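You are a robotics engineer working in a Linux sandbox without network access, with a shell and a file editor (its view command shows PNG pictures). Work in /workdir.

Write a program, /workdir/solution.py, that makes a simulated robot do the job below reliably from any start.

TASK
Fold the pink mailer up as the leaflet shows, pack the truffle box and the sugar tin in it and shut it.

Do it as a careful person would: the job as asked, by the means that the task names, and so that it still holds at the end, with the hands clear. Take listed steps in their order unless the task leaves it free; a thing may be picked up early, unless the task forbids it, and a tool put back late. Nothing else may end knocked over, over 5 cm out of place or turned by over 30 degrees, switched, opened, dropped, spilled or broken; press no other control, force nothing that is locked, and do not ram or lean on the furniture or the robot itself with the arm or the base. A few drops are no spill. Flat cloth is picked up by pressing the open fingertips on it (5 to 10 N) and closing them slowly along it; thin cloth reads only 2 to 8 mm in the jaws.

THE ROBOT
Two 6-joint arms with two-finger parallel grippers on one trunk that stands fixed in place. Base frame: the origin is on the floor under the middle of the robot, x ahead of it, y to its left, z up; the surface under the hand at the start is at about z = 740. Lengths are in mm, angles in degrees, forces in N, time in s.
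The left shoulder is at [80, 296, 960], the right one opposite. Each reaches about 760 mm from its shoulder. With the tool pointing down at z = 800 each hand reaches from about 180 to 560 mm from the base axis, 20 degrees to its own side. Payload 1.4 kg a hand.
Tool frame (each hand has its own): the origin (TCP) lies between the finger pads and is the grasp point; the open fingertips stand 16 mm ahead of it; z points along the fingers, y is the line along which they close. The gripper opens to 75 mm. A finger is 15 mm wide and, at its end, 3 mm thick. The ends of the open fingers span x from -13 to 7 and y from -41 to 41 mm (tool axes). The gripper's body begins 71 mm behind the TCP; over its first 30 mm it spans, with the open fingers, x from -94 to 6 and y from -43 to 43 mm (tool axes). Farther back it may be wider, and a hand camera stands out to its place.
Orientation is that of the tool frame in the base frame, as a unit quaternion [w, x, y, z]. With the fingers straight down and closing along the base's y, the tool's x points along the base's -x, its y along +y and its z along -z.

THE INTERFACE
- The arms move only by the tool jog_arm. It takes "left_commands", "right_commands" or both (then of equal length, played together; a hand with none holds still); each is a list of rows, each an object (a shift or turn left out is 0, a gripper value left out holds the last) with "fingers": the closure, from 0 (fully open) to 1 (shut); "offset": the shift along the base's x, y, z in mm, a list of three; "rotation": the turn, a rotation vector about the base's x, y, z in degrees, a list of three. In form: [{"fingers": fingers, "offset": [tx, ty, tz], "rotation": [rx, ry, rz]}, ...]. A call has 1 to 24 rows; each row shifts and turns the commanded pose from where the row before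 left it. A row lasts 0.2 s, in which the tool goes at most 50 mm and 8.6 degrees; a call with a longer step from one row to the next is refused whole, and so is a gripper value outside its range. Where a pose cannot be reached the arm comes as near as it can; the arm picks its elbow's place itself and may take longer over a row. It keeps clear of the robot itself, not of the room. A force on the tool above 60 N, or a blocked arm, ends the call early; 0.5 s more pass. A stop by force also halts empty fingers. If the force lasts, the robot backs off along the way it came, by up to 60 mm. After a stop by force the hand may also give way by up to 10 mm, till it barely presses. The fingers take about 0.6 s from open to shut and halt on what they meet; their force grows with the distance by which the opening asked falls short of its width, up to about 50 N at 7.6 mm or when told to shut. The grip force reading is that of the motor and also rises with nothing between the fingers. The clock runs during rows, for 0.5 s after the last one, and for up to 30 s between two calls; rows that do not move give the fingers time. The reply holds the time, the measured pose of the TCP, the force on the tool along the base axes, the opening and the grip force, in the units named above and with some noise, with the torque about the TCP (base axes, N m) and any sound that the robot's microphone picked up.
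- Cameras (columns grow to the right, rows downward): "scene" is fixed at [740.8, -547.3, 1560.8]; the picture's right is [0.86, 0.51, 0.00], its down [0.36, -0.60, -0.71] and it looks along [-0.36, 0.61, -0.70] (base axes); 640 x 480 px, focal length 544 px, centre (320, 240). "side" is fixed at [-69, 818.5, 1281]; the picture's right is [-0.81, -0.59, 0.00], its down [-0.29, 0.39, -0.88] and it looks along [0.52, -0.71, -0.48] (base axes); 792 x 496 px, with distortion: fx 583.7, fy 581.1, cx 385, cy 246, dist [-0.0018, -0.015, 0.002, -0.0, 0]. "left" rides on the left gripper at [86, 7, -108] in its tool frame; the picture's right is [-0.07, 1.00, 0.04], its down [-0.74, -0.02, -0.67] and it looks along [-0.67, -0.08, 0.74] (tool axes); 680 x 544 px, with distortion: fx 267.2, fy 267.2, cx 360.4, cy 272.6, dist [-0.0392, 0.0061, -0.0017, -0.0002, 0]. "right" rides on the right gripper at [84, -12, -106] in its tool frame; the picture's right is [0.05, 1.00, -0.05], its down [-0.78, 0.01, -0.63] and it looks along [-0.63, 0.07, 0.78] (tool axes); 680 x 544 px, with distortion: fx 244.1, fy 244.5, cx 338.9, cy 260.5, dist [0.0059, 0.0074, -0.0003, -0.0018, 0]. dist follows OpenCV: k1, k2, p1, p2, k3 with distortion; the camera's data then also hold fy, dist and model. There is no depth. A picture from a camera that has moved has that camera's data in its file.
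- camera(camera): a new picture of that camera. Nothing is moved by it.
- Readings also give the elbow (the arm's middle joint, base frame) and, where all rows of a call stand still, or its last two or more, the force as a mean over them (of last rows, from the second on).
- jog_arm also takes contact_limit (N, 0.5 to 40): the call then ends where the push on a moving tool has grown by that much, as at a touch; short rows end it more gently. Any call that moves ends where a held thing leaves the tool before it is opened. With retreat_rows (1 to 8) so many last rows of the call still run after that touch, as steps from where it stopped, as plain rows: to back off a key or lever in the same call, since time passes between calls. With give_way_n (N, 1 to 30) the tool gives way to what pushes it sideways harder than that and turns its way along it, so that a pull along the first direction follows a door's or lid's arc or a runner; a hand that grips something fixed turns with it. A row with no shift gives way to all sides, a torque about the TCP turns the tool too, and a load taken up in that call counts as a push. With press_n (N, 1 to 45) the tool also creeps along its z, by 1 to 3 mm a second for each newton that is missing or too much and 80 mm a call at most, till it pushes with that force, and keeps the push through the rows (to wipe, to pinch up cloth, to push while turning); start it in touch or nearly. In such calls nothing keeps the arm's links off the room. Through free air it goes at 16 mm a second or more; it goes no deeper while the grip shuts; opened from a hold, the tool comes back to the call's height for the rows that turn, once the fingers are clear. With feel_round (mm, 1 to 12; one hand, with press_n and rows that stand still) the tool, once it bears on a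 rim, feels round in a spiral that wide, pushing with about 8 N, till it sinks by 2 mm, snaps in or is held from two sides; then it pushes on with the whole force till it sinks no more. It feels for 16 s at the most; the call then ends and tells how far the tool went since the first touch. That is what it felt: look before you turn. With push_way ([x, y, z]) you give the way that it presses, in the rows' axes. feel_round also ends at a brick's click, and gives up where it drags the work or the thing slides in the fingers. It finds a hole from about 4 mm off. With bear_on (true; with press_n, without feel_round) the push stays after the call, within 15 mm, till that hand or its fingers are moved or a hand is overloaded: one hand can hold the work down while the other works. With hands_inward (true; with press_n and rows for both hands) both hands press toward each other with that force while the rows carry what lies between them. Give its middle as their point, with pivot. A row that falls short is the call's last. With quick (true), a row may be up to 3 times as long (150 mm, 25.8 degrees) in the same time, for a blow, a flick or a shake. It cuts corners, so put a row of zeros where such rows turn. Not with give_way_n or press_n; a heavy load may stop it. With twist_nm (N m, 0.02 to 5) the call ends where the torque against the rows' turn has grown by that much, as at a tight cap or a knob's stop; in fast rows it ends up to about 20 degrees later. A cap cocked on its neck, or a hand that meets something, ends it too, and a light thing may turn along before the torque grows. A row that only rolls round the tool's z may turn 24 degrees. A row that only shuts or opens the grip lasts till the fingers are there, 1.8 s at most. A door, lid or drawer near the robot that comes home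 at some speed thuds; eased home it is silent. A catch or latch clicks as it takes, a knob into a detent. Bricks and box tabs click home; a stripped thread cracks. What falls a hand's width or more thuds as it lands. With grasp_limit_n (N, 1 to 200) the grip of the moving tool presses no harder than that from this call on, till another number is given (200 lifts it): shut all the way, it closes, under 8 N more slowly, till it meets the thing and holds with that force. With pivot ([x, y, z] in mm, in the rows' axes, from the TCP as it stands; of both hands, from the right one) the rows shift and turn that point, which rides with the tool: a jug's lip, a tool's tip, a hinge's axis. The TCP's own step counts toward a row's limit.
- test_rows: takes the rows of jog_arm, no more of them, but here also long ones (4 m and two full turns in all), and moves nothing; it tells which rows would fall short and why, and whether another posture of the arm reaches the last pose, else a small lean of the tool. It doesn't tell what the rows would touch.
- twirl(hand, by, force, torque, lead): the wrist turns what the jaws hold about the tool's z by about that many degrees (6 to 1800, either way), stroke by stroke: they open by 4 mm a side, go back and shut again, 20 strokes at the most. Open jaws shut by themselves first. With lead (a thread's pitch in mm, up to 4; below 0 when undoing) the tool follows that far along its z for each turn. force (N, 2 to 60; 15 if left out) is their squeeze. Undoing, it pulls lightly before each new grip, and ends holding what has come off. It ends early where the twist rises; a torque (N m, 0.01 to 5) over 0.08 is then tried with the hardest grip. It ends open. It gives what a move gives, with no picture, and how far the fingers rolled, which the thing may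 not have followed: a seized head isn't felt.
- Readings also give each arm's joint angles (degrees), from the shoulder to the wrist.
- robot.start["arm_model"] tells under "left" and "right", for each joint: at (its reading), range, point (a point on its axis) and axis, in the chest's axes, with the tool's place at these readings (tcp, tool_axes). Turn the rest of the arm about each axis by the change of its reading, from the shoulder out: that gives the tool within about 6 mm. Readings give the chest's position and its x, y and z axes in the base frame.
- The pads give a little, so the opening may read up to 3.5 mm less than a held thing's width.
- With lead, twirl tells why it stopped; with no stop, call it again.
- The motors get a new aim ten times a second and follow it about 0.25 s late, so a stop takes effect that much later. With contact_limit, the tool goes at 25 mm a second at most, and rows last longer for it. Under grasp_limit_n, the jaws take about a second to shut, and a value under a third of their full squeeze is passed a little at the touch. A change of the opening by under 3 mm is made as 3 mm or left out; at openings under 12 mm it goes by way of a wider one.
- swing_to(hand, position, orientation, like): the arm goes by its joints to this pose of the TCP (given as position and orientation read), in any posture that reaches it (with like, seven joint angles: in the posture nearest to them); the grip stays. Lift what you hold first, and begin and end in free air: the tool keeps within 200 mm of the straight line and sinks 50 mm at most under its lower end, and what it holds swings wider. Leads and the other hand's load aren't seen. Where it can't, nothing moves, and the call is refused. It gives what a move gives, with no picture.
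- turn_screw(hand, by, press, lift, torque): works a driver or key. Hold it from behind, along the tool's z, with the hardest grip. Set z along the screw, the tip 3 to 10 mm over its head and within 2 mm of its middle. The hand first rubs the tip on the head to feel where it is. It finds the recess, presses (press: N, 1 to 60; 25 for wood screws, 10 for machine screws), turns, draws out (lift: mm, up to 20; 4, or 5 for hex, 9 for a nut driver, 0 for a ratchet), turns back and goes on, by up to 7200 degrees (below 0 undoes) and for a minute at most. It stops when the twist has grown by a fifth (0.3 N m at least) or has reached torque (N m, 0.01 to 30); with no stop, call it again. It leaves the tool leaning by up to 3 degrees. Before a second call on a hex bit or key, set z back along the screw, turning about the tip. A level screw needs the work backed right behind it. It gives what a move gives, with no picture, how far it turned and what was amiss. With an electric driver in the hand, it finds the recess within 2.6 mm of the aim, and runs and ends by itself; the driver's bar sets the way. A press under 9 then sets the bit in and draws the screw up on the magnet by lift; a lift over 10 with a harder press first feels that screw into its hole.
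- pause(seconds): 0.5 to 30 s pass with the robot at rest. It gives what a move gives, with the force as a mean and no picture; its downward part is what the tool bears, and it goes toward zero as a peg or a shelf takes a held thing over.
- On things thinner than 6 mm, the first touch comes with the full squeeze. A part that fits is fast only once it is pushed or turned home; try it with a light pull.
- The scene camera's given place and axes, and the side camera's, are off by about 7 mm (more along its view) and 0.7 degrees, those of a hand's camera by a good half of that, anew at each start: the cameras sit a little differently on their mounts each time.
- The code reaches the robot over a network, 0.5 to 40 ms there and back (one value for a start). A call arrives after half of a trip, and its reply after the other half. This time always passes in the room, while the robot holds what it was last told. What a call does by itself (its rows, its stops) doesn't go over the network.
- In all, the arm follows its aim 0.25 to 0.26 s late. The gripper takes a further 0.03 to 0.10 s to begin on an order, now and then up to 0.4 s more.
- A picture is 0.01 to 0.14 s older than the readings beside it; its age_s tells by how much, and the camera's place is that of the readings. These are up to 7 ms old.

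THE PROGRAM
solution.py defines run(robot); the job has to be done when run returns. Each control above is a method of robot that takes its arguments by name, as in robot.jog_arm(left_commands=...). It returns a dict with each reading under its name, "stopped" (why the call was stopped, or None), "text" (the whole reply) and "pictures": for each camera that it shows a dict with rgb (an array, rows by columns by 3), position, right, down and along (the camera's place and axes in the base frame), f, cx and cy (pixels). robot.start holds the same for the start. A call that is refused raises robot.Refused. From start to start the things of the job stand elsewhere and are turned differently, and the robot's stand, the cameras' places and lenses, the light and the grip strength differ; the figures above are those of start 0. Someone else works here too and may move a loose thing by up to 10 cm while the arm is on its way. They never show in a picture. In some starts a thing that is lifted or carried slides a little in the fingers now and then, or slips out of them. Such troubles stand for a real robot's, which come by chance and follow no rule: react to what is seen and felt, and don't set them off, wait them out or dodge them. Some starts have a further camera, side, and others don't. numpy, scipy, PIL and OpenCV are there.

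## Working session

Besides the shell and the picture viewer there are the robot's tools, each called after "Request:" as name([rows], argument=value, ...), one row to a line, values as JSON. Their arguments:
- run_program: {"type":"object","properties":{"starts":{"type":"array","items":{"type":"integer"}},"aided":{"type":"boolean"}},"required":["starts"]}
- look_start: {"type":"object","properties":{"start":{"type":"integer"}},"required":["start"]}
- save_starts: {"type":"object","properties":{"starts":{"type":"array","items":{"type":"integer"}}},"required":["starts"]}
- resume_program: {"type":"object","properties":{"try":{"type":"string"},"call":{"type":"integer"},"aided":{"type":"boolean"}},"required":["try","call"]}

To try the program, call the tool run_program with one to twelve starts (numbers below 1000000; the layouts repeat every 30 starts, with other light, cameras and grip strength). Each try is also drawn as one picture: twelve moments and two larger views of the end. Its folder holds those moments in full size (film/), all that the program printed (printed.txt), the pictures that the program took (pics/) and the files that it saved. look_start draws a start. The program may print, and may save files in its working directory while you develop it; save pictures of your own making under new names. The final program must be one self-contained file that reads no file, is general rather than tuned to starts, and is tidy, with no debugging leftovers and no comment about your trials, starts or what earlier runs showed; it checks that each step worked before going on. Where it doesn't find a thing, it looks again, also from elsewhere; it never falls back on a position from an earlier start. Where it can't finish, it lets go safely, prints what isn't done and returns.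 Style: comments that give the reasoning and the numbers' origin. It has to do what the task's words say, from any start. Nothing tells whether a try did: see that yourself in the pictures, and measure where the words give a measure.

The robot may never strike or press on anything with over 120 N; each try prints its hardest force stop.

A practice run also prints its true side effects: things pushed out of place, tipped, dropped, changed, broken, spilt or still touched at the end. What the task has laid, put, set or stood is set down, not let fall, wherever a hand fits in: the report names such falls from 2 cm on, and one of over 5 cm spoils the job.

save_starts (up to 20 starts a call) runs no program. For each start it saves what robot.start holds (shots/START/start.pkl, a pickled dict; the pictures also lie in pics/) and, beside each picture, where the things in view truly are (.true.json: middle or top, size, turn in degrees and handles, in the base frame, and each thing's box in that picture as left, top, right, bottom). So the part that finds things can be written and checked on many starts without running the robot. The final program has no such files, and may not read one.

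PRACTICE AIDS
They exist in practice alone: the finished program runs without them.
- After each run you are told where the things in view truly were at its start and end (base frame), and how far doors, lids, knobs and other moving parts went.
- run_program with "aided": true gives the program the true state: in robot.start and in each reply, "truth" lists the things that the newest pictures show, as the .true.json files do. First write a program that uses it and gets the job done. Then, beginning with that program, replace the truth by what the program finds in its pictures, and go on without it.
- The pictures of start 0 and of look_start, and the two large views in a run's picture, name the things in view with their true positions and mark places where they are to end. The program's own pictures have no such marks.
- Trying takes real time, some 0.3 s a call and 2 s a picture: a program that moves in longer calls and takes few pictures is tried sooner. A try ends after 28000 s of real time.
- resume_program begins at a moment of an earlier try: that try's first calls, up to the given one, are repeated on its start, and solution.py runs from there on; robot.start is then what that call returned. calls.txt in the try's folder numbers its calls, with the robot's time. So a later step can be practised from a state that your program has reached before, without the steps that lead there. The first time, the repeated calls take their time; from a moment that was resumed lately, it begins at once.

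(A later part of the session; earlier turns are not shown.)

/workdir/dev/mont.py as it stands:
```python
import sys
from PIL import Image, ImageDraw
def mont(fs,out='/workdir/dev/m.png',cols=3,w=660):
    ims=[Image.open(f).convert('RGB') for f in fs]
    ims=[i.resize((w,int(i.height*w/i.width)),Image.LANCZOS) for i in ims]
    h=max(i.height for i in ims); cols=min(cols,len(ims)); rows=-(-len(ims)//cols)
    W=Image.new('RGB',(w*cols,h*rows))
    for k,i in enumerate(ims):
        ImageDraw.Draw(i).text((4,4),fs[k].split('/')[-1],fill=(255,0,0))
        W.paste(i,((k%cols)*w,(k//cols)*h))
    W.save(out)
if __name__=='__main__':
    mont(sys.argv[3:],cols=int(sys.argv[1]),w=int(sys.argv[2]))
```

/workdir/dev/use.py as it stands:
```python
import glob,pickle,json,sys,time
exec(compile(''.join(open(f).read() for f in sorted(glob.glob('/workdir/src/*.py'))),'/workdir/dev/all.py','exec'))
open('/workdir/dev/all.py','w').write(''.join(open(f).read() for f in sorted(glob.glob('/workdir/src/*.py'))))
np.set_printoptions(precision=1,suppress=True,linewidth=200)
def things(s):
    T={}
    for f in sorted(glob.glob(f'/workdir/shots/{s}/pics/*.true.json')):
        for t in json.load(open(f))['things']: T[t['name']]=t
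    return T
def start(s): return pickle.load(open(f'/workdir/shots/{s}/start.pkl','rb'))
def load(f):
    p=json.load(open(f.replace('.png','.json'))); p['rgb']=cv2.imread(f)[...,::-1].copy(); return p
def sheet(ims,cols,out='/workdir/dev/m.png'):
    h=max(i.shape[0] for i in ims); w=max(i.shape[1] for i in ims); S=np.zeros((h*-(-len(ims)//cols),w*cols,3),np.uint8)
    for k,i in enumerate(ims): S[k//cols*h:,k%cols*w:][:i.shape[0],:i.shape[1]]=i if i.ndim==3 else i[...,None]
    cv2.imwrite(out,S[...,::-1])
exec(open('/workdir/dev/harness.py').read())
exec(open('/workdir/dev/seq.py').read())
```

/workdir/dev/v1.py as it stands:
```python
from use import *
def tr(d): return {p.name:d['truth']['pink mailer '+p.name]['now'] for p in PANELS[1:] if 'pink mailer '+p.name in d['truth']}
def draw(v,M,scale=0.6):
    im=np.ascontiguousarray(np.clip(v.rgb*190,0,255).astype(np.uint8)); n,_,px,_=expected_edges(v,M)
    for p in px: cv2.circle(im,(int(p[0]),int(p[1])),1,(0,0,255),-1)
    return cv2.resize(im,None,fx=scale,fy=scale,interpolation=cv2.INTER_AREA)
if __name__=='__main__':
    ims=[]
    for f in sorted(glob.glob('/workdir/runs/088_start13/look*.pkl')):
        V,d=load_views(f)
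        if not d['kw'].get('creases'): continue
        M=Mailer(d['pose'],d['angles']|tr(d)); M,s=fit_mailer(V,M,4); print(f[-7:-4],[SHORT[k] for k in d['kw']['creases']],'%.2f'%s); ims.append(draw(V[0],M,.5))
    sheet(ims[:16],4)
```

```bash
cd /workdir; cat src/j1_goods.py src/j2_place.py
```

```text
# ------------------------------------------------------------------------------------------------
# Handling the goods.
# ------------------------------------------------------------------------------------------------

GRIP_FORCE = {BOX: 10, TIN: 14}  # gentle, and still ten times their weight


def nearest_arms(rig, point):
    return sorted(rig.arms, key=lambda arm: norm(arm_root(arm.side) - point))


def seek(rig, name, near):
    """Looks for a good with all cameras, and then from above the table, part by part."""
    rig.park(*rig.arms)
    views = rig.all_views()
    targets = [vec(x, y, rig.table) for y in (330, -330, 0) for x in (380, 600)]
    targets.sort(key=lambda target: norm(target - near))
    while not (good := find_good(views, name, rig.table)):
        if not targets:
            raise Trouble(f"the {name} is not to be seen")
        target = targets.pop(0)
        arm = nearest_arms(rig, target)[0]
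        homeward = heading(arm_root(arm.side) - target)
        rig.bring({arm: sighting(target, tool_axes(homeward, 10 * vec(cos(homeward), sin(homeward))), 330)})
        views = [rig.view(arm)]
    rig.goods[name] = good


def grips(rig, good):
    """Ways to take a good across its width, with the fingertips 3 mm off the table.  The hand is best pitched
    by 22 degrees, as it has to be in the tray."""
    for tilt in (0,) if good.name == TIN else (0, 7, -7, 13, -13):
        for arm, pitch in itertools.product(nearest_arms(rig, good.middle), (22, 30, 14, 38)):
            homeward, lengthwise = heading(arm_root(arm.side) - good.middle), heading(good.pose[:, 0])
            for toward in homeward + vec(0, 25, -25, 50, -50, 80, -80) if good.name == TIN else (lengthwise, lengthwise + 180):
                axes = rot_z(toward) @ rot_x(tilt) @ tool_axes(0, (pitch, 0))
                height = max(12.5 + 30 * sin(abs(tilt)), good.size[2] / 2)
                yield arm, Aim((*good.middle[:2], rig.table + height), axes, min(OPEN, good.size[1] + 24), PAD)


def pull_nearer(rig, good):
    """Draws a good that no hand can take toward the robot, with the fingertips on its top."""
    arm = nearest_arms(rig, rig.goods.pop(good.name).middle)[0]
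    homeward = heading(arm_root(arm.side) - good.middle)
    ways = [90 * vec(cos(homeward + turn), sin(homeward + turn), 0) for turn in (0, 25, -25, 50, -50, 80, -80)]

    def room_of(option):
        press, way = option
        for share in (0.5, 1):
            corners = good.corners + share * way
            yield min(rig.surroundings.distance(corners).min(), rig.mailer.distance(corners).min(),
                      rig.surroundings.inside(corners).min()) - 10 * share
        yield from (rig.room(arm, aim) for aim in (press.slack(30 * EZ), press.but(way)))

    press, way = choose(itertools.product(presses(rig, arm, place(good.pose, good.size[2] * EZ), 3.5, 24), ways), room_of)
    rig.bring({arm: press.slack(30 * EZ)})
    rig.move(arm, press.slack(), press, press.but(way), press.slack(way), press.slack(way + 40 * EZ), speed=10)
    rig.goods[good.name] = good.carried(pose_of(np.eye(3), way))


def pick_up(rig, name):
    """Takes a good from the table and gives the arm that has it.  It is sought anew just above it,
    since someone may have moved it."""
    for _ in range(8):
        good = rig.goods[name]
        try:
            arm, grip = choose(grips(rig, good), lambda way: (rig.room(way[0], way[1].but(up * EZ), touching=[name]) for up in (0, 50)))
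        except Trouble:
            pull_nearer(rig, good)
            continue
        if norm(change_between(arm.aim.pose, grip.but(50 * EZ).pose)) > 15:
            rig.bring({arm: grip.but(50 * EZ)})
        seen = find_good([rig.view(arm)], name, rig.table)
        debug(name, good.middle, seen and seen.middle, seen and seen.size)
        if not seen:
            seek(rig, name, good.middle)
            continue
        rig.goods[name] = seen
        turn = wrap(2 * (heading(seen.pose[:, 0]) - heading(good.pose[:, 0]))) / 2 * (name == BOX)
        if norm(seen.middle - good.middle) > 12 or abs(turn) > 8:
            continue
        grip = grip.but(point=(*seen.middle[:2], grip.point[2]), axes=rot_z(turn) @ grip.axes)
        rig.move(arm, grip.but(35 * EZ), grip, speed=12)
        show(rig, arm)
        if arm.point[2] < grip.point[2] + 8:  # or else a finger has landed on something
            rig.move(arm, grip.but(gap=0), rest=6, grasp_limit_n=GRIP_FORCE[name])
            debug("width", arm.gap)
            if abs(arm.gap - seen.size[1]) < 8:
                size = seen.size * (arm.gap + 1) / seen.size[1]
                arm.load, arm.taken_at = Good(name, size, inverse(arm.pose) @ rig.goods.pop(name).pose), grip.but(gap=arm.gap)
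                rig.move(arm, arm.taken_at.but(25 * EZ), speed=15)
                return arm
        rig.move(arm, grip, grip, grip.but(50 * EZ), grasp_limit_n=200)
    raise Trouble(f"the {name} could not be picked up")


def is_held(arm):
    return abs(arm.gap - arm.load.size[1]) < 8


def check_load(rig, arm):
    """Measures how a good sits in the jaws now.  It may have slid along the pads, or out of them."""
    if not is_held(arm):
        raise Trouble(f"the {arm.load.name} has slipped out of the jaws")
    view, centred = rig.view(arm), pose_of(np.eye(3), -arm.load.middle[1] * EY)
    guess = arm.load.carried(arm.pose @ centred)
    fits = [fit_good(view, outline, guess, vec(8, 1, 3, 1, 4, 1, 0.02)) for outline in blobs(view, guess.name)
            if norm(outline.mean(0) - view.pixels(guess.middle)) < 80]
    good, miss = min([*fits, (guess, 0.05)], key=lambda fit: fit[1])
    debug("load", arm.load.middle, place(inverse(arm.pose), good.middle), miss)
    arm.load = good.carried(inverse(arm.pose))


def release(rig, arm, among, *aims):
    among[arm.load.name], arm.load = arm.load.carried(arm.pose), None
    rig.move(arm, *aims, speed=15, grasp_limit_n=200)


def set_down(rig, arm, grip):
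    rig.bring({arm: grip.but(25 * EZ)})
    rig.move(arm, grip.but(force=-1.5 * EZ), speed=12)
    free = grip.but(gap=min(OPEN, grip.gap + 20))
    release(rig, arm, rig.goods, free, free, free.but(50 * EZ))


def find_dropped(rig, good):
    """A good has slipped out of the jaws.  If that was over the tray and it shows in there, it is packed."""
    inside = [pixel for view in map(rig.view, rig.arms) for outline in blobs(view, good.name)
              for pixel in view.on_level(outline, rig.table + 20)
              if PANEL["base"].beyond(place(inverse(rig.mailer.pose), pixel)) < -10 and cv2.contourArea(outline) > 200]
    if len(rig.latched) == 2 and inside and PANEL["base"].beyond(place(inverse(rig.mailer.pose), good.middle)) < 30:
        rig.packed[good.name] = good
    else:
        seek(rig, good.name, good.middle)


def set_aside(rig, name, taken):
    """Moves a good to a free place near the robot, away from the points `taken`."""
    arm = pick_up(rig, name)
    check_load(rig, arm)
    grip = arm.taken_at
    good = arm.load.carried(grip.pose)
    taken = np.vstack([taken, *(other.corners for other in rig.goods.values())])
    spots = sorted((vec(x, -y * arm.sign, good.middle[2]) for x in range(260, 660, 20) for y in range(200, 560, 20)),
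                   key=lambda spot: norm(spot[:2] - (430, -330 * arm.sign)))
    moves = (motion(np.r_[spot - good.middle, 0, 0, turn], good.middle) for spot in spots for turn in (0, 30, -30, 60, -60))

    def room_of(move):
        corners = place(move, good.corners)
        yield min(cdist(corners[:, :2], taken[:, :2]).min() - 14, rig.surroundings.distance(corners).min() - 18,
                  rig.surroundings.inside(corners).min() - 25)
        yield from (rig.room(arm, grip.carried(move).but(up * EZ)) for up in (0, 50))

    set_down(rig, arm, grip.carried(choose(moves, room_of, enough=12)))


def box_stroke(mailer, arm, pitch):
    """The hand leans out of the lid's way, sets the box down and pushes it against the back wall."""
    tilt, (_, width, height) = 17, arm.load.size

    def stage(y, z, gap, at=arm.load.middle, pitch=pitch, tilt=tilt, force=(0, 0, 0)):
        axes = mailer.axes @ rot_x(tilt) @ tool_axes(90 - 90 * arm.sign, (pitch * arm.sign, 0))
        return Aim(mailer.point(0, y, z), axes, gap, at, mailer.way(*force)), mailer

    down, face = HALF_CARD + (width * sin(tilt) + height * cos(tilt)) / 2, WALL_Y - HALF_CARD - width
    pushing = partial(stage, gap=0, at=TIP, pitch=16, tilt=14)
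    return [stage(-8, 112, width), stage(6, 75, width), stage(18, down + 8, width), stage(18, down, width, force=(0, 0, -1.5)),
            stage(15, down, width + 16), stage(8, down + 32, width + 16),
            pushing(-18, 45), pushing(-20, 12), pushing(face - 4, 10, force=(0, 2, 0)), pushing(-8, 14), pushing(-20, 100)]


def tin_stroke(mailer, arm, pitch, box_width):
    """The tin goes down along the front wall.  Once it has settled it is slid back to the box, which leaves
    room for the tuck flap."""
    width, _, height = arm.load.size

    def stage(y, z, gap, force=(0, 0, 0)):
        axes = mailer.axes @ tool_axes(-90, (0, -pitch))
        return Aim(mailer.point(16 * arm.sign, y, z), axes, gap, arm.load.middle, mailer.way(*force)), mailer

    down, front = HALF_CARD + height / 2, HALF_CARD - WALL_Y + width / 2 + 1
    back = min(WALL_Y - box_width - width / 2, -18)
    return [stage(-22, 112, width), stage(-22, 56, width), stage(front, 46, width), stage(front, down, width, (0, 0, -1.5)),
            stage(front + 2, down, width + 14), stage(front + 2, down, width), stage(back, down, width, (0, 1.2, 0)),
            stage(back, down, width + 14), stage(-24, 100, width + 14)]


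def pack(rig, name):
    arm = pick_up(rig, name)
    pitch = -math.degrees(math.asin(arm.aim.axes[2, 0]))
    if name == BOX:
        plans = [partial(box_stroke, arm=arm, pitch=pitch + change) for change in (0, -6, 6)]
    else:
        plans = [partial(tin_stroke, arm=arm, pitch=pitch, box_width=rig.packed[BOX].size[1]) for pitch in (22, 25, 19)]
    aims = set_up(rig, arm, plans, [], rim_holds)
    correction = arm.correction
    check_load(rig, arm)
    arm.correction = correction
    aims = [aim.but(at=arm.load.middle) if aim.gap else aim for aim in aims]
    rig.move(arm, *aims[:4], speed=12)
    show(rig, arm); truth(rig, arm.side)
    release(rig, arm, rig.packed, aims[4], aims[4])
    truth(rig, arm.side)
    if name == TIN:
        rig.move(arm, aims[5].but(gap=0), rest=5, grasp_limit_n=GRIP_FORCE[TIN])
        rig.move(arm, aims[6].but(gap=0), speed=5, rest=1)
        show(rig, arm)
        rig.move(arm, aims[7], *aims[7:], speed=15, grasp_limit_n=200)
    else:
        rig.move(arm, *aims[5:-2], speed=10, rest=2)
        show(rig, arm)
        rig.move(arm, *aims[-2:], speed=20)
    finish_stroke(rig, arm, {})


# ------------------------------------------------------------------------------------------------
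# Bringing the mailer to where both hands can work on it.
# ------------------------------------------------------------------------------------------------

BEST_DISTANCE = 418  # Farther off the hands cannot stand upright; nearer, a hard push takes them to the robot's body.
BLANK_CENTRE = vec(0, 45, 0)


def contour(mailer):
    """Points along the card's edges, in the mailer's own frame."""
    return place(inverse(mailer.pose), [place(mailer.frames[i], point) for i, point in zip(OUTLINE[0][::3], OUTLINE[1][::3])])


def work_place(rig):
    """Square in front of the robot, as far as the things round it and the table's edge allow.  Flaps may hang
    over that edge, but a fingertip could not reach one that ends just short of it."""
    mailer, around, card = rig.mailer, rig.surroundings, contour(rig.mailer)
    ends = [(INNER_END * sign, 0, 0) for side, sign in SIDES.items() if f"{side} inner wall" in mailer.lying()]
    borne = [*PANEL["base"].corners, *([(0, -108, 0), (60, -108, 0)] if "front wall" in mailer.lying() else [])]

    def cost(x, y, turn):
        pose = pose_of(rot_z(turn - 90), (x, y, mailer.middle[2]))
        lack = min(around.inside(place(pose, borne)).min(), around.distance(place(pose, card)).min() - 10, 0)
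        awkward = sum(-10 < around.inside(place(pose, end)) < 16 for end in ends)
        return abs(x - BEST_DISTANCE) + 2 * abs(y) + 8 * abs(turn) - 20 * lack + 25 * awkward, pose

    return min(itertools.starmap(cost, itertools.product(range(330, 475, 4), range(-40, 41, 10), (0, -4, 4))),
               key=lambda entry: entry[0])[1]


def glide(first, last):
    """The poses through which the mailer slides from one to another, turning about its centre."""
    change = change_between(*(pose @ pose_of(np.eye(3), BLANK_CENTRE) for pose in (first, last)))
    count = 2 + int(max(norm(change[:3]) / 15, norm(change[3:]) / 5))
    return [motion(change * share, place(first, BLANK_CENTRE)) @ first for share in np.linspace(0, 1, count)]


def moves_to(rig, goal):
    return [pose @ inverse(rig.mailer.pose) for pose in glide(rig.mailer.pose, goal)]


def route_to(rig, goal):
    """Straight to the goal, or by way of a place to turn.  Gives the poses and the points that the card passes."""
    start, around, card = rig.mailer.pose, rig.surroundings, contour(rig.mailer)
    middle = (place(start, BLANK_CENTRE) + place(goal, BLANK_CENTRE)) / 2
    routes = [[goal]] + [[*(pose_of(pose[:3, :3], middle + (x, y, 0) - pose[:3, :3] @ BLANK_CENTRE) for pose in (start, goal)), goal]
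                         for x in range(-80, 41, 20) for y in range(-120, 121, 30)]
    wanted = min(10, *(around.distance(place(pose, card)).min() for pose in (start, goal)))

    def cost(route):
        poses = [pose for leg in zip([start, *route], route) for pose in glide(*leg)]
        swept = np.vstack([place(pose, card) for pose in poses])
        lack = min(around.distance(swept).min() - wanted, swept[:, 0].min() - 130, 0,
                   min(around.inside(place(pose, BLANK_CENTRE)) for pose in poses) - 70)
        in_way = sum(cdist(good.corners[:len(COMPASS):2], swept).min() < 15 for good in rig.goods.values())
        return len(poses) + 5 * len(route) - 20 * lack + 20 * in_way, route, swept

    return min(map(cost, routes), key=lambda entry: entry[0])[1:]


def is_at(rig, goal, slack=1):
    change = change_between(rig.mailer.pose, goal)
    return norm(change[:2]) < 7 * slack and abs(change[5]) < 1.8 * slack


def slide(rig, holds, moves):
    """Leads the holds through the mailer's moves.  The table's friction differs, so a hand that stays behind
    pushes harder; it gives way by some 5 mm a newton."""
    paths = {arm: [hold.carried(move) for move in moves] for arm, hold in holds.items()}
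    ways = {arm: [way / max(norm(way), 2) for way in np.gradient([aim.point for aim in path], axis=0)] for arm, path in paths.items()}
    pushes = dict.fromkeys(holds, 1)
    for part in [*np.array_split(range(len(moves)), 1 + (len(moves) > 4)), [-1], [-1]]:
        rig.follow({arm: [path[k].but(force=path[k].force + pushes[arm] * ways[arm][k]) for k in part]
                    for arm, path in paths.items()}, speed=15)
        lags = {arm: (path[part[-1]].point - arm.point) @ ways[arm][part[-1]] for arm, path in paths.items()}
        pushes = {arm: np.clip(pushes[arm] + 0.15 * lags[arm], 0, 6) for arm in holds}
        if part[-1] in (-1, len(moves) - 1) and max(lags.values()) < 4:
            break
    rig.mailer = rig.mailer.moved(moves[-1] @ rig.mailer.pose)


def opposite_ends(mailer):
    """Pairs of flaps that lie flat and end opposite each other, with the place along them, either way round."""
    pairs = [(f"left {part}", f"right {part}", across)
             for part, across in (("back ear", 87), ("front ear", -87), ("inner wall", 0), ("lid wing", 195))]
    for *names, across in pairs + [("front wall", "tuck flap", across) for across in (-40, 40)]:
        if set(names) <= set(mailer.lying()):
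            yield from ((names, across), (names[::-1], across))


def end_holds(rig, moves, names, across):
    """A hook behind each of two flaps, and through how many of the moves both hands can follow."""
    mailer, holds, half_way = rig.mailer, {}, moves[len(moves) // 2]

    def reach(arm, hold):
        for count, move in enumerate(moves):
            beside = [other.carried(move) for other in holds.values()]
            if rig.room(arm, hold.carried(move), *beside, mailer=mailer.moved(move @ mailer.pose)) < 4:
                return count
        return len(moves)

    for arm, panel in zip(rig.arms, map(PANEL.get, names)):
        hooks = [hook(mailer.moved(half_way @ mailer.pose), arm, panel, 5, pitch).carried(inverse(half_way)).but(
            point=mailer.point(*panel.spot(panel.length, across)), force=-3.5 * mailer.way(*panel.away) - 2 * EZ)
            for pitch in (12, 24, 36)]
        hold = max(hooks, key=partial(reach, arm))
        moves, holds[arm] = moves[:reach(arm, hold)], hold
    return holds, len(moves)


def drag_to(rig, goal, slack=1):
    """Slides the flat card between both hands.  Fingertips on its top would not do: they grip it hardly better
    than the table does."""
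    for _ in range(8):
        if is_at(rig, goal, slack):
            return
        poses = glide(rig.mailer.pose, goal)[:16]
        moves = [pose @ inverse(poses[0]) for pose in poses]

        def merit(option):
            """Over the table's edge a fingertip may catch on it."""
            points = vec(*(place(move, hold.point) for hold in option[0].values() for move in moves[:option[1] + 1]))
            return [10 * option[1] - 20 - 3 * (rig.surroundings.inside(points).min() < 16)]

        def behind(hold, up):
            return hold.slack(vec(*-2 * hold.force[:2], up))

        holds, count = choose((end_holds(rig, moves, *ends) for ends in opposite_ends(rig.mailer)), merit, 10 * len(moves) - 20)
        rig.bring({arm: behind(hold, 40) for arm, hold in holds.items()})
        look(rig, *rig.arms)
        if not is_at(rig, poses[0], 2.5):
            continue
        holds = {arm: hold.carried(rig.mailer.pose @ inverse(poses[0])) for arm, hold in holds.items()}
        moves = moves_to(rig, poses[count - 1])
        rig.follow({arm: [behind(hold, 6), behind(hold, -2), hold] for arm, hold in holds.items()}, speed=10, rest=1)
        slide(rig, holds, moves)
        rig.follow({arm: [behind(hold.carried(moves[-1]), up) for up in (3, 50)] for arm, hold in holds.items()})
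        look(rig, *rig.arms, shift=8)
        debug("drag", *(place(inverse(poses[0]), hold.point)[:2] for hold in holds.values()), len(moves), change_between(poses[count - 1], rig.mailer.pose)[[0, 1, 5]])


def lead_to(rig, goal, slack=1):
    """Slides the mailer by its upright front wall."""
    for _ in range(3):
        if is_at(rig, goal, slack):
            return
        mailer, moves = rig.mailer, moves_to(rig, goal)

        def room_of(option):
            arm, lean = option
            for state in (mailer, mailer.moved(goal)):
                yield from (rig.room(arm, aim, None, state, ["front wall"]) for aim, _ in plumb_stroke(state, arm.side, lean))

        arm, lean = choose(itertools.product(nearest_arms(rig, mailer.middle), (10, 20, 30, 40)), room_of)
        rig.park(rig.other(arm))
        rig.travel(arm, plumb_stroke(mailer, arm.side, lean)[0][0])
        look(rig, arm)
        (start, _), (astride, _), (grip, _) = plumb_stroke(rig.mailer, arm.side, lean)
        moves = moves_to(rig, goal)
        rig.move(arm, start, astride, grip, speed=15, rest=2)
        slide(rig, {arm: grip}, moves)
        rig.move(arm, *(aim.carried(moves[-1]) for aim in (grip, astride, astride, start)))
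        look(rig, arm, shift=8, creases=["front wall"])


def settle(rig):
    """Brings the mailer to its place if it is not there, after clearing the goods from its way and from
    that of the fingers."""
    goal = work_place(rig)
    route, swept = ([], place(rig.mailer.pose, contour(rig.mailer))) if is_at(rig, goal, 2) else route_to(rig, goal)
    ends = [(x * sign, y, 0) for side, sign in SIDES.items() if f"{side} outer wall" in rig.mailer.lying()
            for x in (240, 262) for y in range(-45, 46, 15)]
    taken = np.vstack([swept, *(place(goal, end) for end in ends)])
    if route: debug("route", [(p[:2, 3], round(heading(p[:, 0]))) for p in route])
    for name, good in list(rig.goods.items()):
        if cdist(good.corners, taken).min() < (15 if route else 6):
            set_aside(rig, name, taken)
    for pose in route:
        (lead_to if rig.mailer.angles["front wall"] > 70 else drag_to)(rig, pose, 1 if pose is goal else 2)
```

```bash
cd /workdir; grep ' err ' runs/103_start13/log.txt | cut -c1-150 | awk '{n=substr($1,2)+0; if ((n>190&&n<215)||(n>470&&n<605)) print}'; cat runs/103_start13/cks.txt | tr '\n' ';'; sed -n 5,8p runs/103_start13/notes.txt; cat src/c_vision.py | sed -n 95,242p
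```

```text
 #194 r [55. -7.7 19.4] err [5. 5.7 -4.6] push [-0.1 0. -0.4] w 36.4
 #212 r [44.1 0.8 21.8] err [-5.9 14.2 -2.1] push [1.1 3.5 -15.5] w 36.4
 #474 l [-1.3 16.5 26.9] err [-1.3 -1.5 7.5] push [0.9 1.2 -4.8] w 46.8
 #478 l [1.5 18. 16.4] err [1.5 12.3 6.4] push [-0.3 0.5 0.4] w 0.0
 #496 r [298.7 149.2 11.8] err [-0.2 -1. 0.8] push [0.1 -0.3 0.7] w 74.5
 #507 r [16.9 -28.5 12.9] err [0.9 1.1 1.6] push [-0.2 0.3 -2.4] w 52.9
 #512 r [17.3 -18.4 11.8] err [1.3 -0.4 0.5] push [-0.2 1.4 -0.3] w 52.9
 #525 r [124.5 61.5 125.2] err [0.5 1. -0.8] push [-0.3 -0. -0.7] w 2.2
 #525 l [-89.3 -27.7 73.3] err [1.7 2.3 4.8] push [0.7 0.1 -20.2] w 44.3
 #528 r [77.8 13.8 127.9] err [-5.7 -4.8 0.8] push [0. 4.6 -3.3] w 2.2
 #532 r [37. 47.3 130.5] err [-2.3 3.9 4.1] push [-0.5 1.1 0.4] w 24.1
 #548 l [-123.8 61. 124.8] err [0.2 -0.3 -1.2] push [-0.5 -0.3 0.8] w 2.2
 #548 r [132.5 -61.5 10.4] err [41.5 -39.5 -58.1] push [0.4 0. 0.4] w 44.3
 #551 l [-81.2 17.5 125.8] err [2.3 -1.8 -1.8] push [-0.4 0.2 0.1] w 2.2
 #555 l [-37. 50.1 133.8] err [2.3 6. 7.2] push [0.5 0.9 -0.3] w 24.1
 #592 l [-120. 42.3 126.8] err [0. 1.2 0.8] push [-0.3 -0.5 0.1] w 2.2
 #592 r [134.1 -71. 9.3] err [43.1 -41. -59.2] push [0.4 0.2 1.1] w 44.3
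 #595 l [-85.1 15.7 126. ] err [-1.6 -1.2 0.1] push [-0.1 -0.1 0.3] w 2.2
 #599 l [-40.6 49. 133.8] err [-1.3 7.2 7.8] push [0.8 -0.1 0.1] w 24.1
cal 63 107;llbe 112 182;flbe 126 205;lrbe 143 230;frbe 158 254;lfw 177 284;ffw 201 329;ffw1 219 362;flfe 236 397;flfe1 252 432;frfe 270 473;frfe1 286 504;lliw 302 535;lriw 320 570;lriw1 336 599;rlow 355 638;rrow1 392 719;crs 438 800;cls 460 838;ptb 483 880;pst 517 939;frlw 540 973;fllw1 607 1090;fllw4 723 1296;{'side': 'left', 'slant': 24} [  0. -92.] [-4.4  4.7 -7.7]
{'name': 'front wall', 'last': 154, 'across': 50, 'pitch': 35, 'tilt': 12} [-20.  33.] [ 6.  -2.2 -7.7]
{'name': 'front wall', 'last': 154, 'across': 50, 'pitch': 20, 'tilt': 12} [-70.  33.] [ 1.3  2.2 -9.7]
{'name': 'left front ear', 'last': 150, 'slant': 8} [130.  -0.] [-1.9  4.3 -8.8]
        if score > best[0]:
            best = score, pose_of(rot_z(yaw), [*(MAP_CORNER + vec(row, column) * MAP_CELL), height])
    return best[1], best[0] / np.abs(shape).sum()


def outline_samples():
    """Points every 4 mm along the panels' sides: panel number, place, outward normal, is it a cut."""
    rows = []
    for i, panel in enumerate(PANELS):
        for kind, start, end, outward in zip(panel.sides, panel.corners, np.roll(panel.corners, -1, 0), panel.outward):
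            for point in steps(start, end, 4)[1:-1] if kind != "-" else ():
                in_notch = point[1] < -120 and abs(point[0]) < 14
                at_tab = abs(point[0]) == INNER_END and 15 < abs(point[1]) < 46
                if not in_notch and not at_tab:
                    rows.append((i, point, outward, kind == "c"))
    return [np.array(column) for column in zip(*rows)]


OUTLINE = outline_samples()


def expected_edges(view, mailer, only=None):
    """Where pink should end in this view: against the room, or at a cut face, which is not pink.
    Gives panel numbers, points, pixels and the outward normals in the picture."""
    number, flat, outward, is_cut = (column if only is None else column[only] for column in OUTLINE)
    frames = np.array(mailer.frames)[number]
    points = np.einsum("nij,nj->ni", frames[:, :3, :3], flat) + frames[:, :3, 3]
    outward = np.einsum("nij,nj->ni", frames[:, :3, :3], outward)
    distance = norm(view.eye - points, axis=1)
    to_eye = (view.eye - points) / distance[:, None]
    face = frames[:, :3, 2] * np.sign((frames[:, :3, 2] * to_eye).sum(1, keepdims=True))
    points = points + HALF_CARD * face
    face_seen, cut_seen = (face * to_eye).sum(1), (outward * to_eye).sum(1)
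    sideways = (outward * face_seen[:, None] - face * cut_seen[:, None]) / np.hypot(face_seen, cut_seen)[:, None]
    hits, depths = mailer.first_hit(view.eye, np.r_[points - 0.7 * sideways, points + 4 * sideways] - view.eye)
    within, behind = np.split(hits, 2)
    uncovered = (within == number) | (within >= 0) & (depths[:len(points)] > 1)
    keep = (within == number) & (face_seen > 0.1) & (behind < 0)
    keep |= uncovered & is_cut & (2 * HALF_CARD * cut_seen * view.focal[0] / distance > 1.2) & (mailer.distance(points + 4 * outward) > 1)
    keep &= view.shows(points)
    points, pixels = points[keep], view.pixels(points[keep])
    along = view.pixels(points + np.cross(frames[:, :3, 2], outward)[keep]) - pixels
    normals = along[:, ::-1] * vec(1, -1) / (norm(along, axis=1)[:, None] + 1e-9)
    normals *= np.sign(((view.pixels(points + sideways[keep]) - pixels) * normals).sum(1))[:, None]
    return number[keep], points, pixels, normals


def edge_offsets(view, pixels, normals, reach):
    """How many pixels along each normal the pink really ends; nan where it does not within reach."""
    offsets = np.arange(-reach.max(initial=0) - 2, reach.max(initial=0) + 2.01, 0.25)
    line = pixels[:, None] + normals[:, None] * offsets[:, None]
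    redness, offsets = sample(view.redness, line), offsets[5:-5]
    drop = np.nan_to_num(redness[:, :-10] - redness[:, 10:]) * (sample(view.hidden, line[:, 5:-5], 1) < 0.5)
    drop *= (np.abs(offsets) <= reach[:, None] + 0.5) & (drop > 0.3 * np.nan_to_num(redness[:, :-10]))
    best = (drop * (1 - 0.3 * (offsets / np.maximum(reach[:, None], 8)) ** 2)).argmax(1)
    found = (drop[np.arange(len(best)), best] > 0.04) & (np.abs(offsets[best]) <= reach)
    return np.where(found, offsets[best], np.nan)


def carried_by(creases):
    """Which of the outline's points move with these creases."""
    return np.array([any(hangs_on(panel.name, name) for name in creases) for panel in PANELS])[OUTLINE[0]]


def fit_mailer(views, guess, shift, creases=None, only=None):
    """Refines the mailer's place on the table (off by about `shift`), the creases named with their
    uncertainties, and the views' poses, until the model's edges lie on those in the pictures.
    Gives the mailer and the share of its expected edges that were found."""
    creases = creases or {}
    first_view = 3 + len(creases)
    prior = np.r_[shift, shift, shift / 2.5, list(creases.values()), np.concatenate([v.doubt for v in views])]
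    carried = np.array([[hangs_on(panel.name, name) for panel in PANELS] for name in creases])
    given = [view.pose for view in views]
    change, mailer = np.zeros(len(prior)), guess
    for trust in (2.5, 1.5, 0.9, 0.5, 0.25, 0.1, 0, 0):
        slopes, misses, reaches = [], [], []
        for k, view in enumerate(views):
            number, points, pixels, normals = expected_edges(view, mailer, only)
            pull = np.stack([((view.pixels(points + e) - pixels) * normals).sum(1) for e in (EX, EY, EZ)], 1)
            slope = np.zeros((len(points), len(prior)))
            slope[:, :2], slope[:, 2] = pull[:, :2], np.radians(np.cross(points - mailer.middle, pull)[:, 2])
            for j, name in enumerate(creases):
                panel = PANEL[name]
                turning = np.cross(points - mailer.point(*panel.corners[0], on=name), pull)
                slope[:, 3 + j] = np.radians(turning @ mailer.way(*panel.axis, on=name)) * carried[j][number]
            slope[:, first_view + 6 * k:][:, :6] = -np.c_[pull, np.radians(np.cross(points - view.anchor, pull))]
            reaches.append(np.clip(trust * norm(slope * prior, axis=1), 2.5, 40))
            misses.append(edge_offsets(view, pixels, normals, reaches[-1]))
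            slopes.append(slope)
        found = np.isfinite(np.concatenate(misses))
        slope, miss, reach = (np.concatenate(parts)[found] for parts in (slopes, misses, reaches))
        step = np.zeros(len(prior))
        for _ in range(5):
            weight = 0.3 / (1 + ((miss - slope @ step) / (0.3 * reach)) ** 2) / (reach / 2.5)
            step = np.linalg.solve(slope.T * weight @ slope + np.diag(prior ** -2.0),
                                   slope.T @ (weight * miss) - change / prior ** 2)
        change += step
        mailer = Mailer(motion(vec(*change[:2], 0, 0, 0, change[2]), guess.middle) @ guess.pose,
                        guess.angles | {name: guess.angles[name] + change[3 + j] for j, name in enumerate(creases)})
        for k, view in enumerate(views):
            view.pose = motion(change[first_view + 6 * k:][:6], view.anchor) @ given[k]
    return mailer, (np.abs(miss) < 1.5).sum() / (len(found) + 5)


def agreement(views, mailer, only):
    """The number of the model's edge points that the pictures show within 2 mm, less that of the others.
    Points that fall on the same piece of an edge count as one."""
    score = 0
    for view in views:
        _, points, pixels, normals = expected_edges(view, mailer, only)
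        reach = np.maximum(2 * view.focal[0] / norm(points - view.eye, axis=1), 1.5)
        merit = np.nan_to_num(1 - 0.5 * (edge_offsets(view, pixels, normals, reach) / reach) ** 2, nan=-1)
        score += (merit / (np.clip(1 - cdist(pixels, pixels) / (3 * reach), 0, 1) * (normals @ normals.T > 0)).sum(0)).sum()
    return score


RANGES = {"front wall": (0, 110), "back wall": (0, 93), "lid": (-12, 92), "tuck flap": (-6, 124), "front ear": (-70, 120),
          "back ear": (0, 120), "outer wall": (0, 90), "inner wall": (0, 180), "lid wing": (-6, 120)}


def measure(views, guess, shift, creases):
    """Like fit_mailer, for creases that may stand anywhere in their ranges.  Parents must come first."""
    mailer = fit_mailer(views, guess, shift, only=~carried_by(creases))[0]
    for k, name in enumerate(creases):
        only = ~carried_by(creases[k + 1:])
        angles = steps(*RANGES[name.removeprefix("left ").removeprefix("right ")], 1 if name in ("back wall", "lid") else 2)
        mailer = max((mailer.bent(name, angle) for angle in angles),
                     key=lambda state: agreement(views, state, only) - 0.08 * abs(state.bend(name) - guess.bend(name)))
    return fit_mailer(views, mailer, 2, dict.fromkeys(creases, 2))


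def search_mailer(views, guess):
    """Where the mailer, folded as it is, has pink inside its outline and none round it."""
    shifts = vec(*itertools.product(range(-128, 129, 8), range(-128, 129, 8), [0]))
    best = (-np.inf, guess)
    for turn in range(-48, 49, 4):
        turned, votes = guess.moved(motion(vec(0, 0, 0, 0, 0, turn), guess.middle) @ guess.pose), 0
        rim = np.vstack([place(turned.frames[i], point) for i, point in zip(OUTLINE[0][::6], OUTLINE[1][::6])])
        probes = (rim[:, None] + 12 * vec(EX, -EX, EY, -EY)).reshape(-1, 3)
        for view in views:
            inside = turned.first_hit(view.eye, probes - view.eye)[0] >= 0
            pink = sample((2 * view.pink - 1) * (view.hidden == 0), view.pixels(probes + shifts[:, None]), 0)
            votes = votes + pink @ np.where(inside, 1, -3)
        if votes.max() > best[0]:
            best = votes.max(), turned.moved(pose_of(np.eye(3), shifts[votes.argmax()]) @ turned.pose)
    return best[1]
```

```bash
cd /workdir/dev; cat v3.py; ls ../runs/103_start13/p5[4-9]*.jpg ../runs/103_start13/p60*.jpg| xargs -n1 basename | tr '\n' ' '; ls ../runs/103_start4/pics | grep scene | tr '\n' ' '; cd ../runs/103_start13; python ../../dev/mont.py 3 520 p549* p550* p553* p594* p597* p601*; ls -la m.png ../../dev/m.png
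```

```text
from v1 import *
ims=[]
for f in sys.argv[1:]:
    r,n=f.split(':'); V,d=load_views(glob.glob('/workdir/runs/%s*/look%s.pkl'%(r,n))[0]); M=Mailer(d['pose'],d['angles']|tr(d)); M,s=fit_mailer(V,M,4); print(s,angs(M.angles))
    ims+=[draw(v,M,1) for v in V]
sheet(ims,2)
p540_scene.jpg p549_left.jpg p550_right.jpg p552_left.jpg p553_right.jpg p556_left.jpg p557_right.jpg p563_scene.jpg p593_left.jpg p594_right.jpg p596_left.jpg p597_right.jpg p600_left.jpg p601_right.jpg p607_scene.jpg 000_scene.json 000_scene.png 001_scene.json 001_scene.png 008_scene.json 008_scene.png 061_scene.json 061_scene.png 075_scene.json 075_scene.png 076_scene.json 076_scene.png 080_scene.json 080_scene.png 129_scene.json 129_scene.png 130_scene.json 130_scene.png 134_scene.json 134_scene.png 180_scene.json 180_scene.png 192_scene.json 192_scene.png -rw-r--r-- 1 agent agent 1174546 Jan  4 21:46 ../../dev/m.pngls: cannot access 'm.png': No such file or directory
```

View /workdir/dev/m.png

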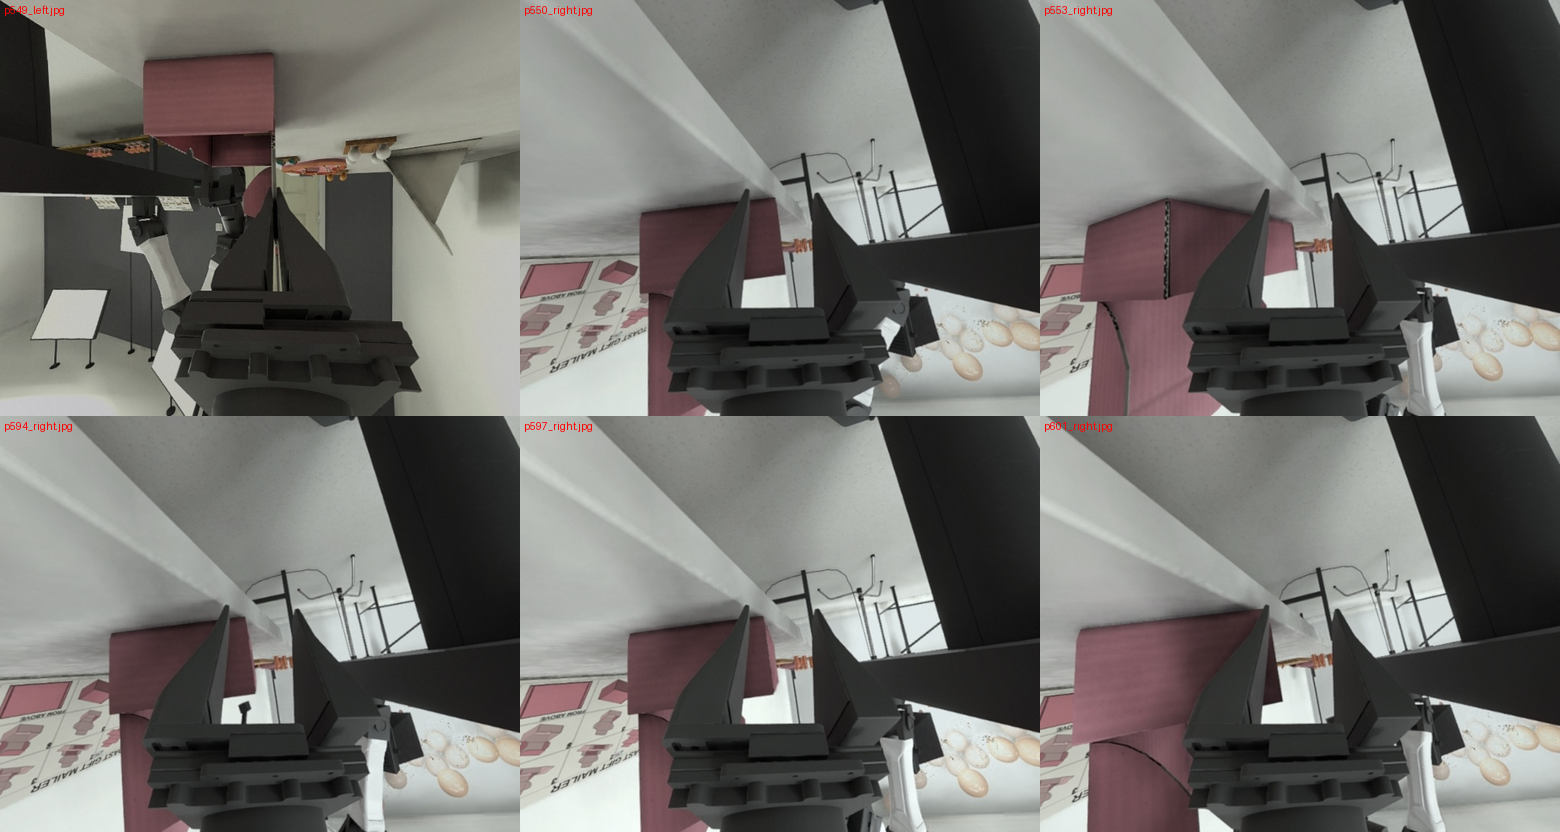

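```bash
cd /workdir/dev; python v3.py 103_start13:360 103_start13:308; cp m.png m1.png; cat v1.py; sed -n 1,62p ../src/c_vision.py; cd ../runs/103_start4/pics; python /workdir/dev/mont.py 3 420 008_scene.png 061_scene.png 075_scene.png
```

```text
0.43378119001919385 fw=77 lfe=89 lbe=86 low=47 lwt=5 liw=31 rfe=88 rbe=92 rwt=2 riw=35
0.6262626262626263 fw=76 lfe=89 lbe=86 lwt=3 liw=32 rfe=88 rbe=92
from use import *
def tr(d): return {p.name:d['truth']['pink mailer '+p.name]['now'] for p in PANELS[1:] if 'pink mailer '+p.name in d['truth']}
def draw(v,M,scale=0.6):
    im=np.ascontiguousarray(np.clip(v.rgb*190,0,255).astype(np.uint8)); n,_,px,_=expected_edges(v,M)
    for p in px: cv2.circle(im,(int(p[0]),int(p[1])),1,(0,0,255),-1)
    return cv2.resize(im,None,fx=scale,fy=scale,interpolation=cv2.INTER_AREA)
if __name__=='__main__':
    ims=[]
    for f in sorted(glob.glob('/workdir/runs/088_start13/look*.pkl')):
        V,d=load_views(f)
        if not d['kw'].get('creases'): continue
        M=Mailer(d['pose'],d['angles']|tr(d)); M,s=fit_mailer(V,M,4); print(f[-7:-4],[SHORT[k] for k in d['kw']['creases']],'%.2f'%s); ims.append(draw(V[0],M,.5))
    sheet(ims[:16],4)
# ------------------------------------------------------------------------------------------------
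# Seeing the mailer.
# ------------------------------------------------------------------------------------------------


def disc(radius):
    return cv2.getStructuringElement(cv2.MORPH_ELLIPSE, (2 * radius + 1,) * 2)


def sample(image, pixels, outside=np.nan):
    return map_coordinates(image, [pixels[..., 1], pixels[..., 0]], np.float32, order=1, cval=outside)


class View:
    """A picture with its camera.  `pose` may be off by about `doubt`, turning about `anchor`."""

    def __init__(self, picture):
        axes = rot(rotvec_of(np.c_[picture["right"], picture["down"], picture["along"]]))
        self.pose = pose_of(axes, picture["position"])
        self.anchor, self.doubt = self.pose[:3, 3], vec(7, 7, 7, 0.7, 0.7, 0.7)
        self.focal = vec(picture["f"], picture.get("fy") or picture["f"])
        self.centre = vec(picture["cx"], picture["cy"])
        self.distortion = np.zeros(5) if picture.get("dist") is None else vec(*picture["dist"])

        # Every camera has its own colour cast.  Table, walls and floor are grey, and the least red of
        # what is bright, so they give the white balance.
        rgb = cv2.GaussianBlur(np.asarray(picture["rgb"], np.float32), (0, 0), 0.6) + 1
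        bright = rgb[rgb[..., 1] > 0.6 * np.percentile(rgb[..., 1], 90)]
        ratio = bright[:, 0] / bright[:, 1]
        self.rgb = rgb / np.median(bright[ratio < np.percentile(ratio, 10) * 1.08], 0)
        red, green, blue = np.moveaxis(self.rgb, -1, 0)
        self.redness = red - green
        self.pink = np.clip(self.redness / (red + 0.2) * 10 - 0.4, 0, 1) * (blue > 0.88 * green)
        dark = ((red < 0.55) & (self.pink < 0.5)).astype(np.uint8)
        self.hidden = cv2.dilate(cv2.morphologyEx(dark, cv2.MORPH_OPEN, disc(5)), disc(3))

    @property
    def eye(self):
        return self.pose[:3, 3]

    def pixels(self, points):
        local = (points - self.eye) @ self.pose[:3, :3]
        depth = np.maximum(local[..., 2], 0.45 * norm(local, axis=-1))
        x, y = local[..., 0] / depth, local[..., 1] / depth
        k1, k2, p1, p2, k3 = self.distortion
        r2 = x * x + y * y
        gain = 1 + r2 * (k1 + r2 * (k2 + r2 * k3))
        flat = np.stack([x * gain + 2 * p1 * x * y + p2 * (r2 + 2 * x * x),
                         y * gain + 2 * p2 * x * y + p1 * (r2 + 2 * y * y)], -1)
        return np.where((depth == local[..., 2])[..., None], self.centre + self.focal * flat, -1000)

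    def rays(self, pixels):
        lens = vec([self.focal[0], 0, self.centre[0]], [0, self.focal[1], self.centre[1]], EZ)
        flat = cv2.undistortPoints(np.asarray(pixels, float).reshape(-1, 1, 2), lens, self.distortion)[:, 0]
        return np.c_[flat, np.ones(len(flat))] @ self.pose[:3, :3].T

    def on_level(self, pixels, height):
        rays = self.rays(pixels)
        return self.eye + rays * ((height - self.eye[2]) / np.minimum(rays[:, 2:], -1e-3))

    def hide(self, centres, radii):
        sizes = 1.25 * radii * self.focal[0] / np.maximum((centres - self.eye) @ self.pose[:3, 2], 40)
```

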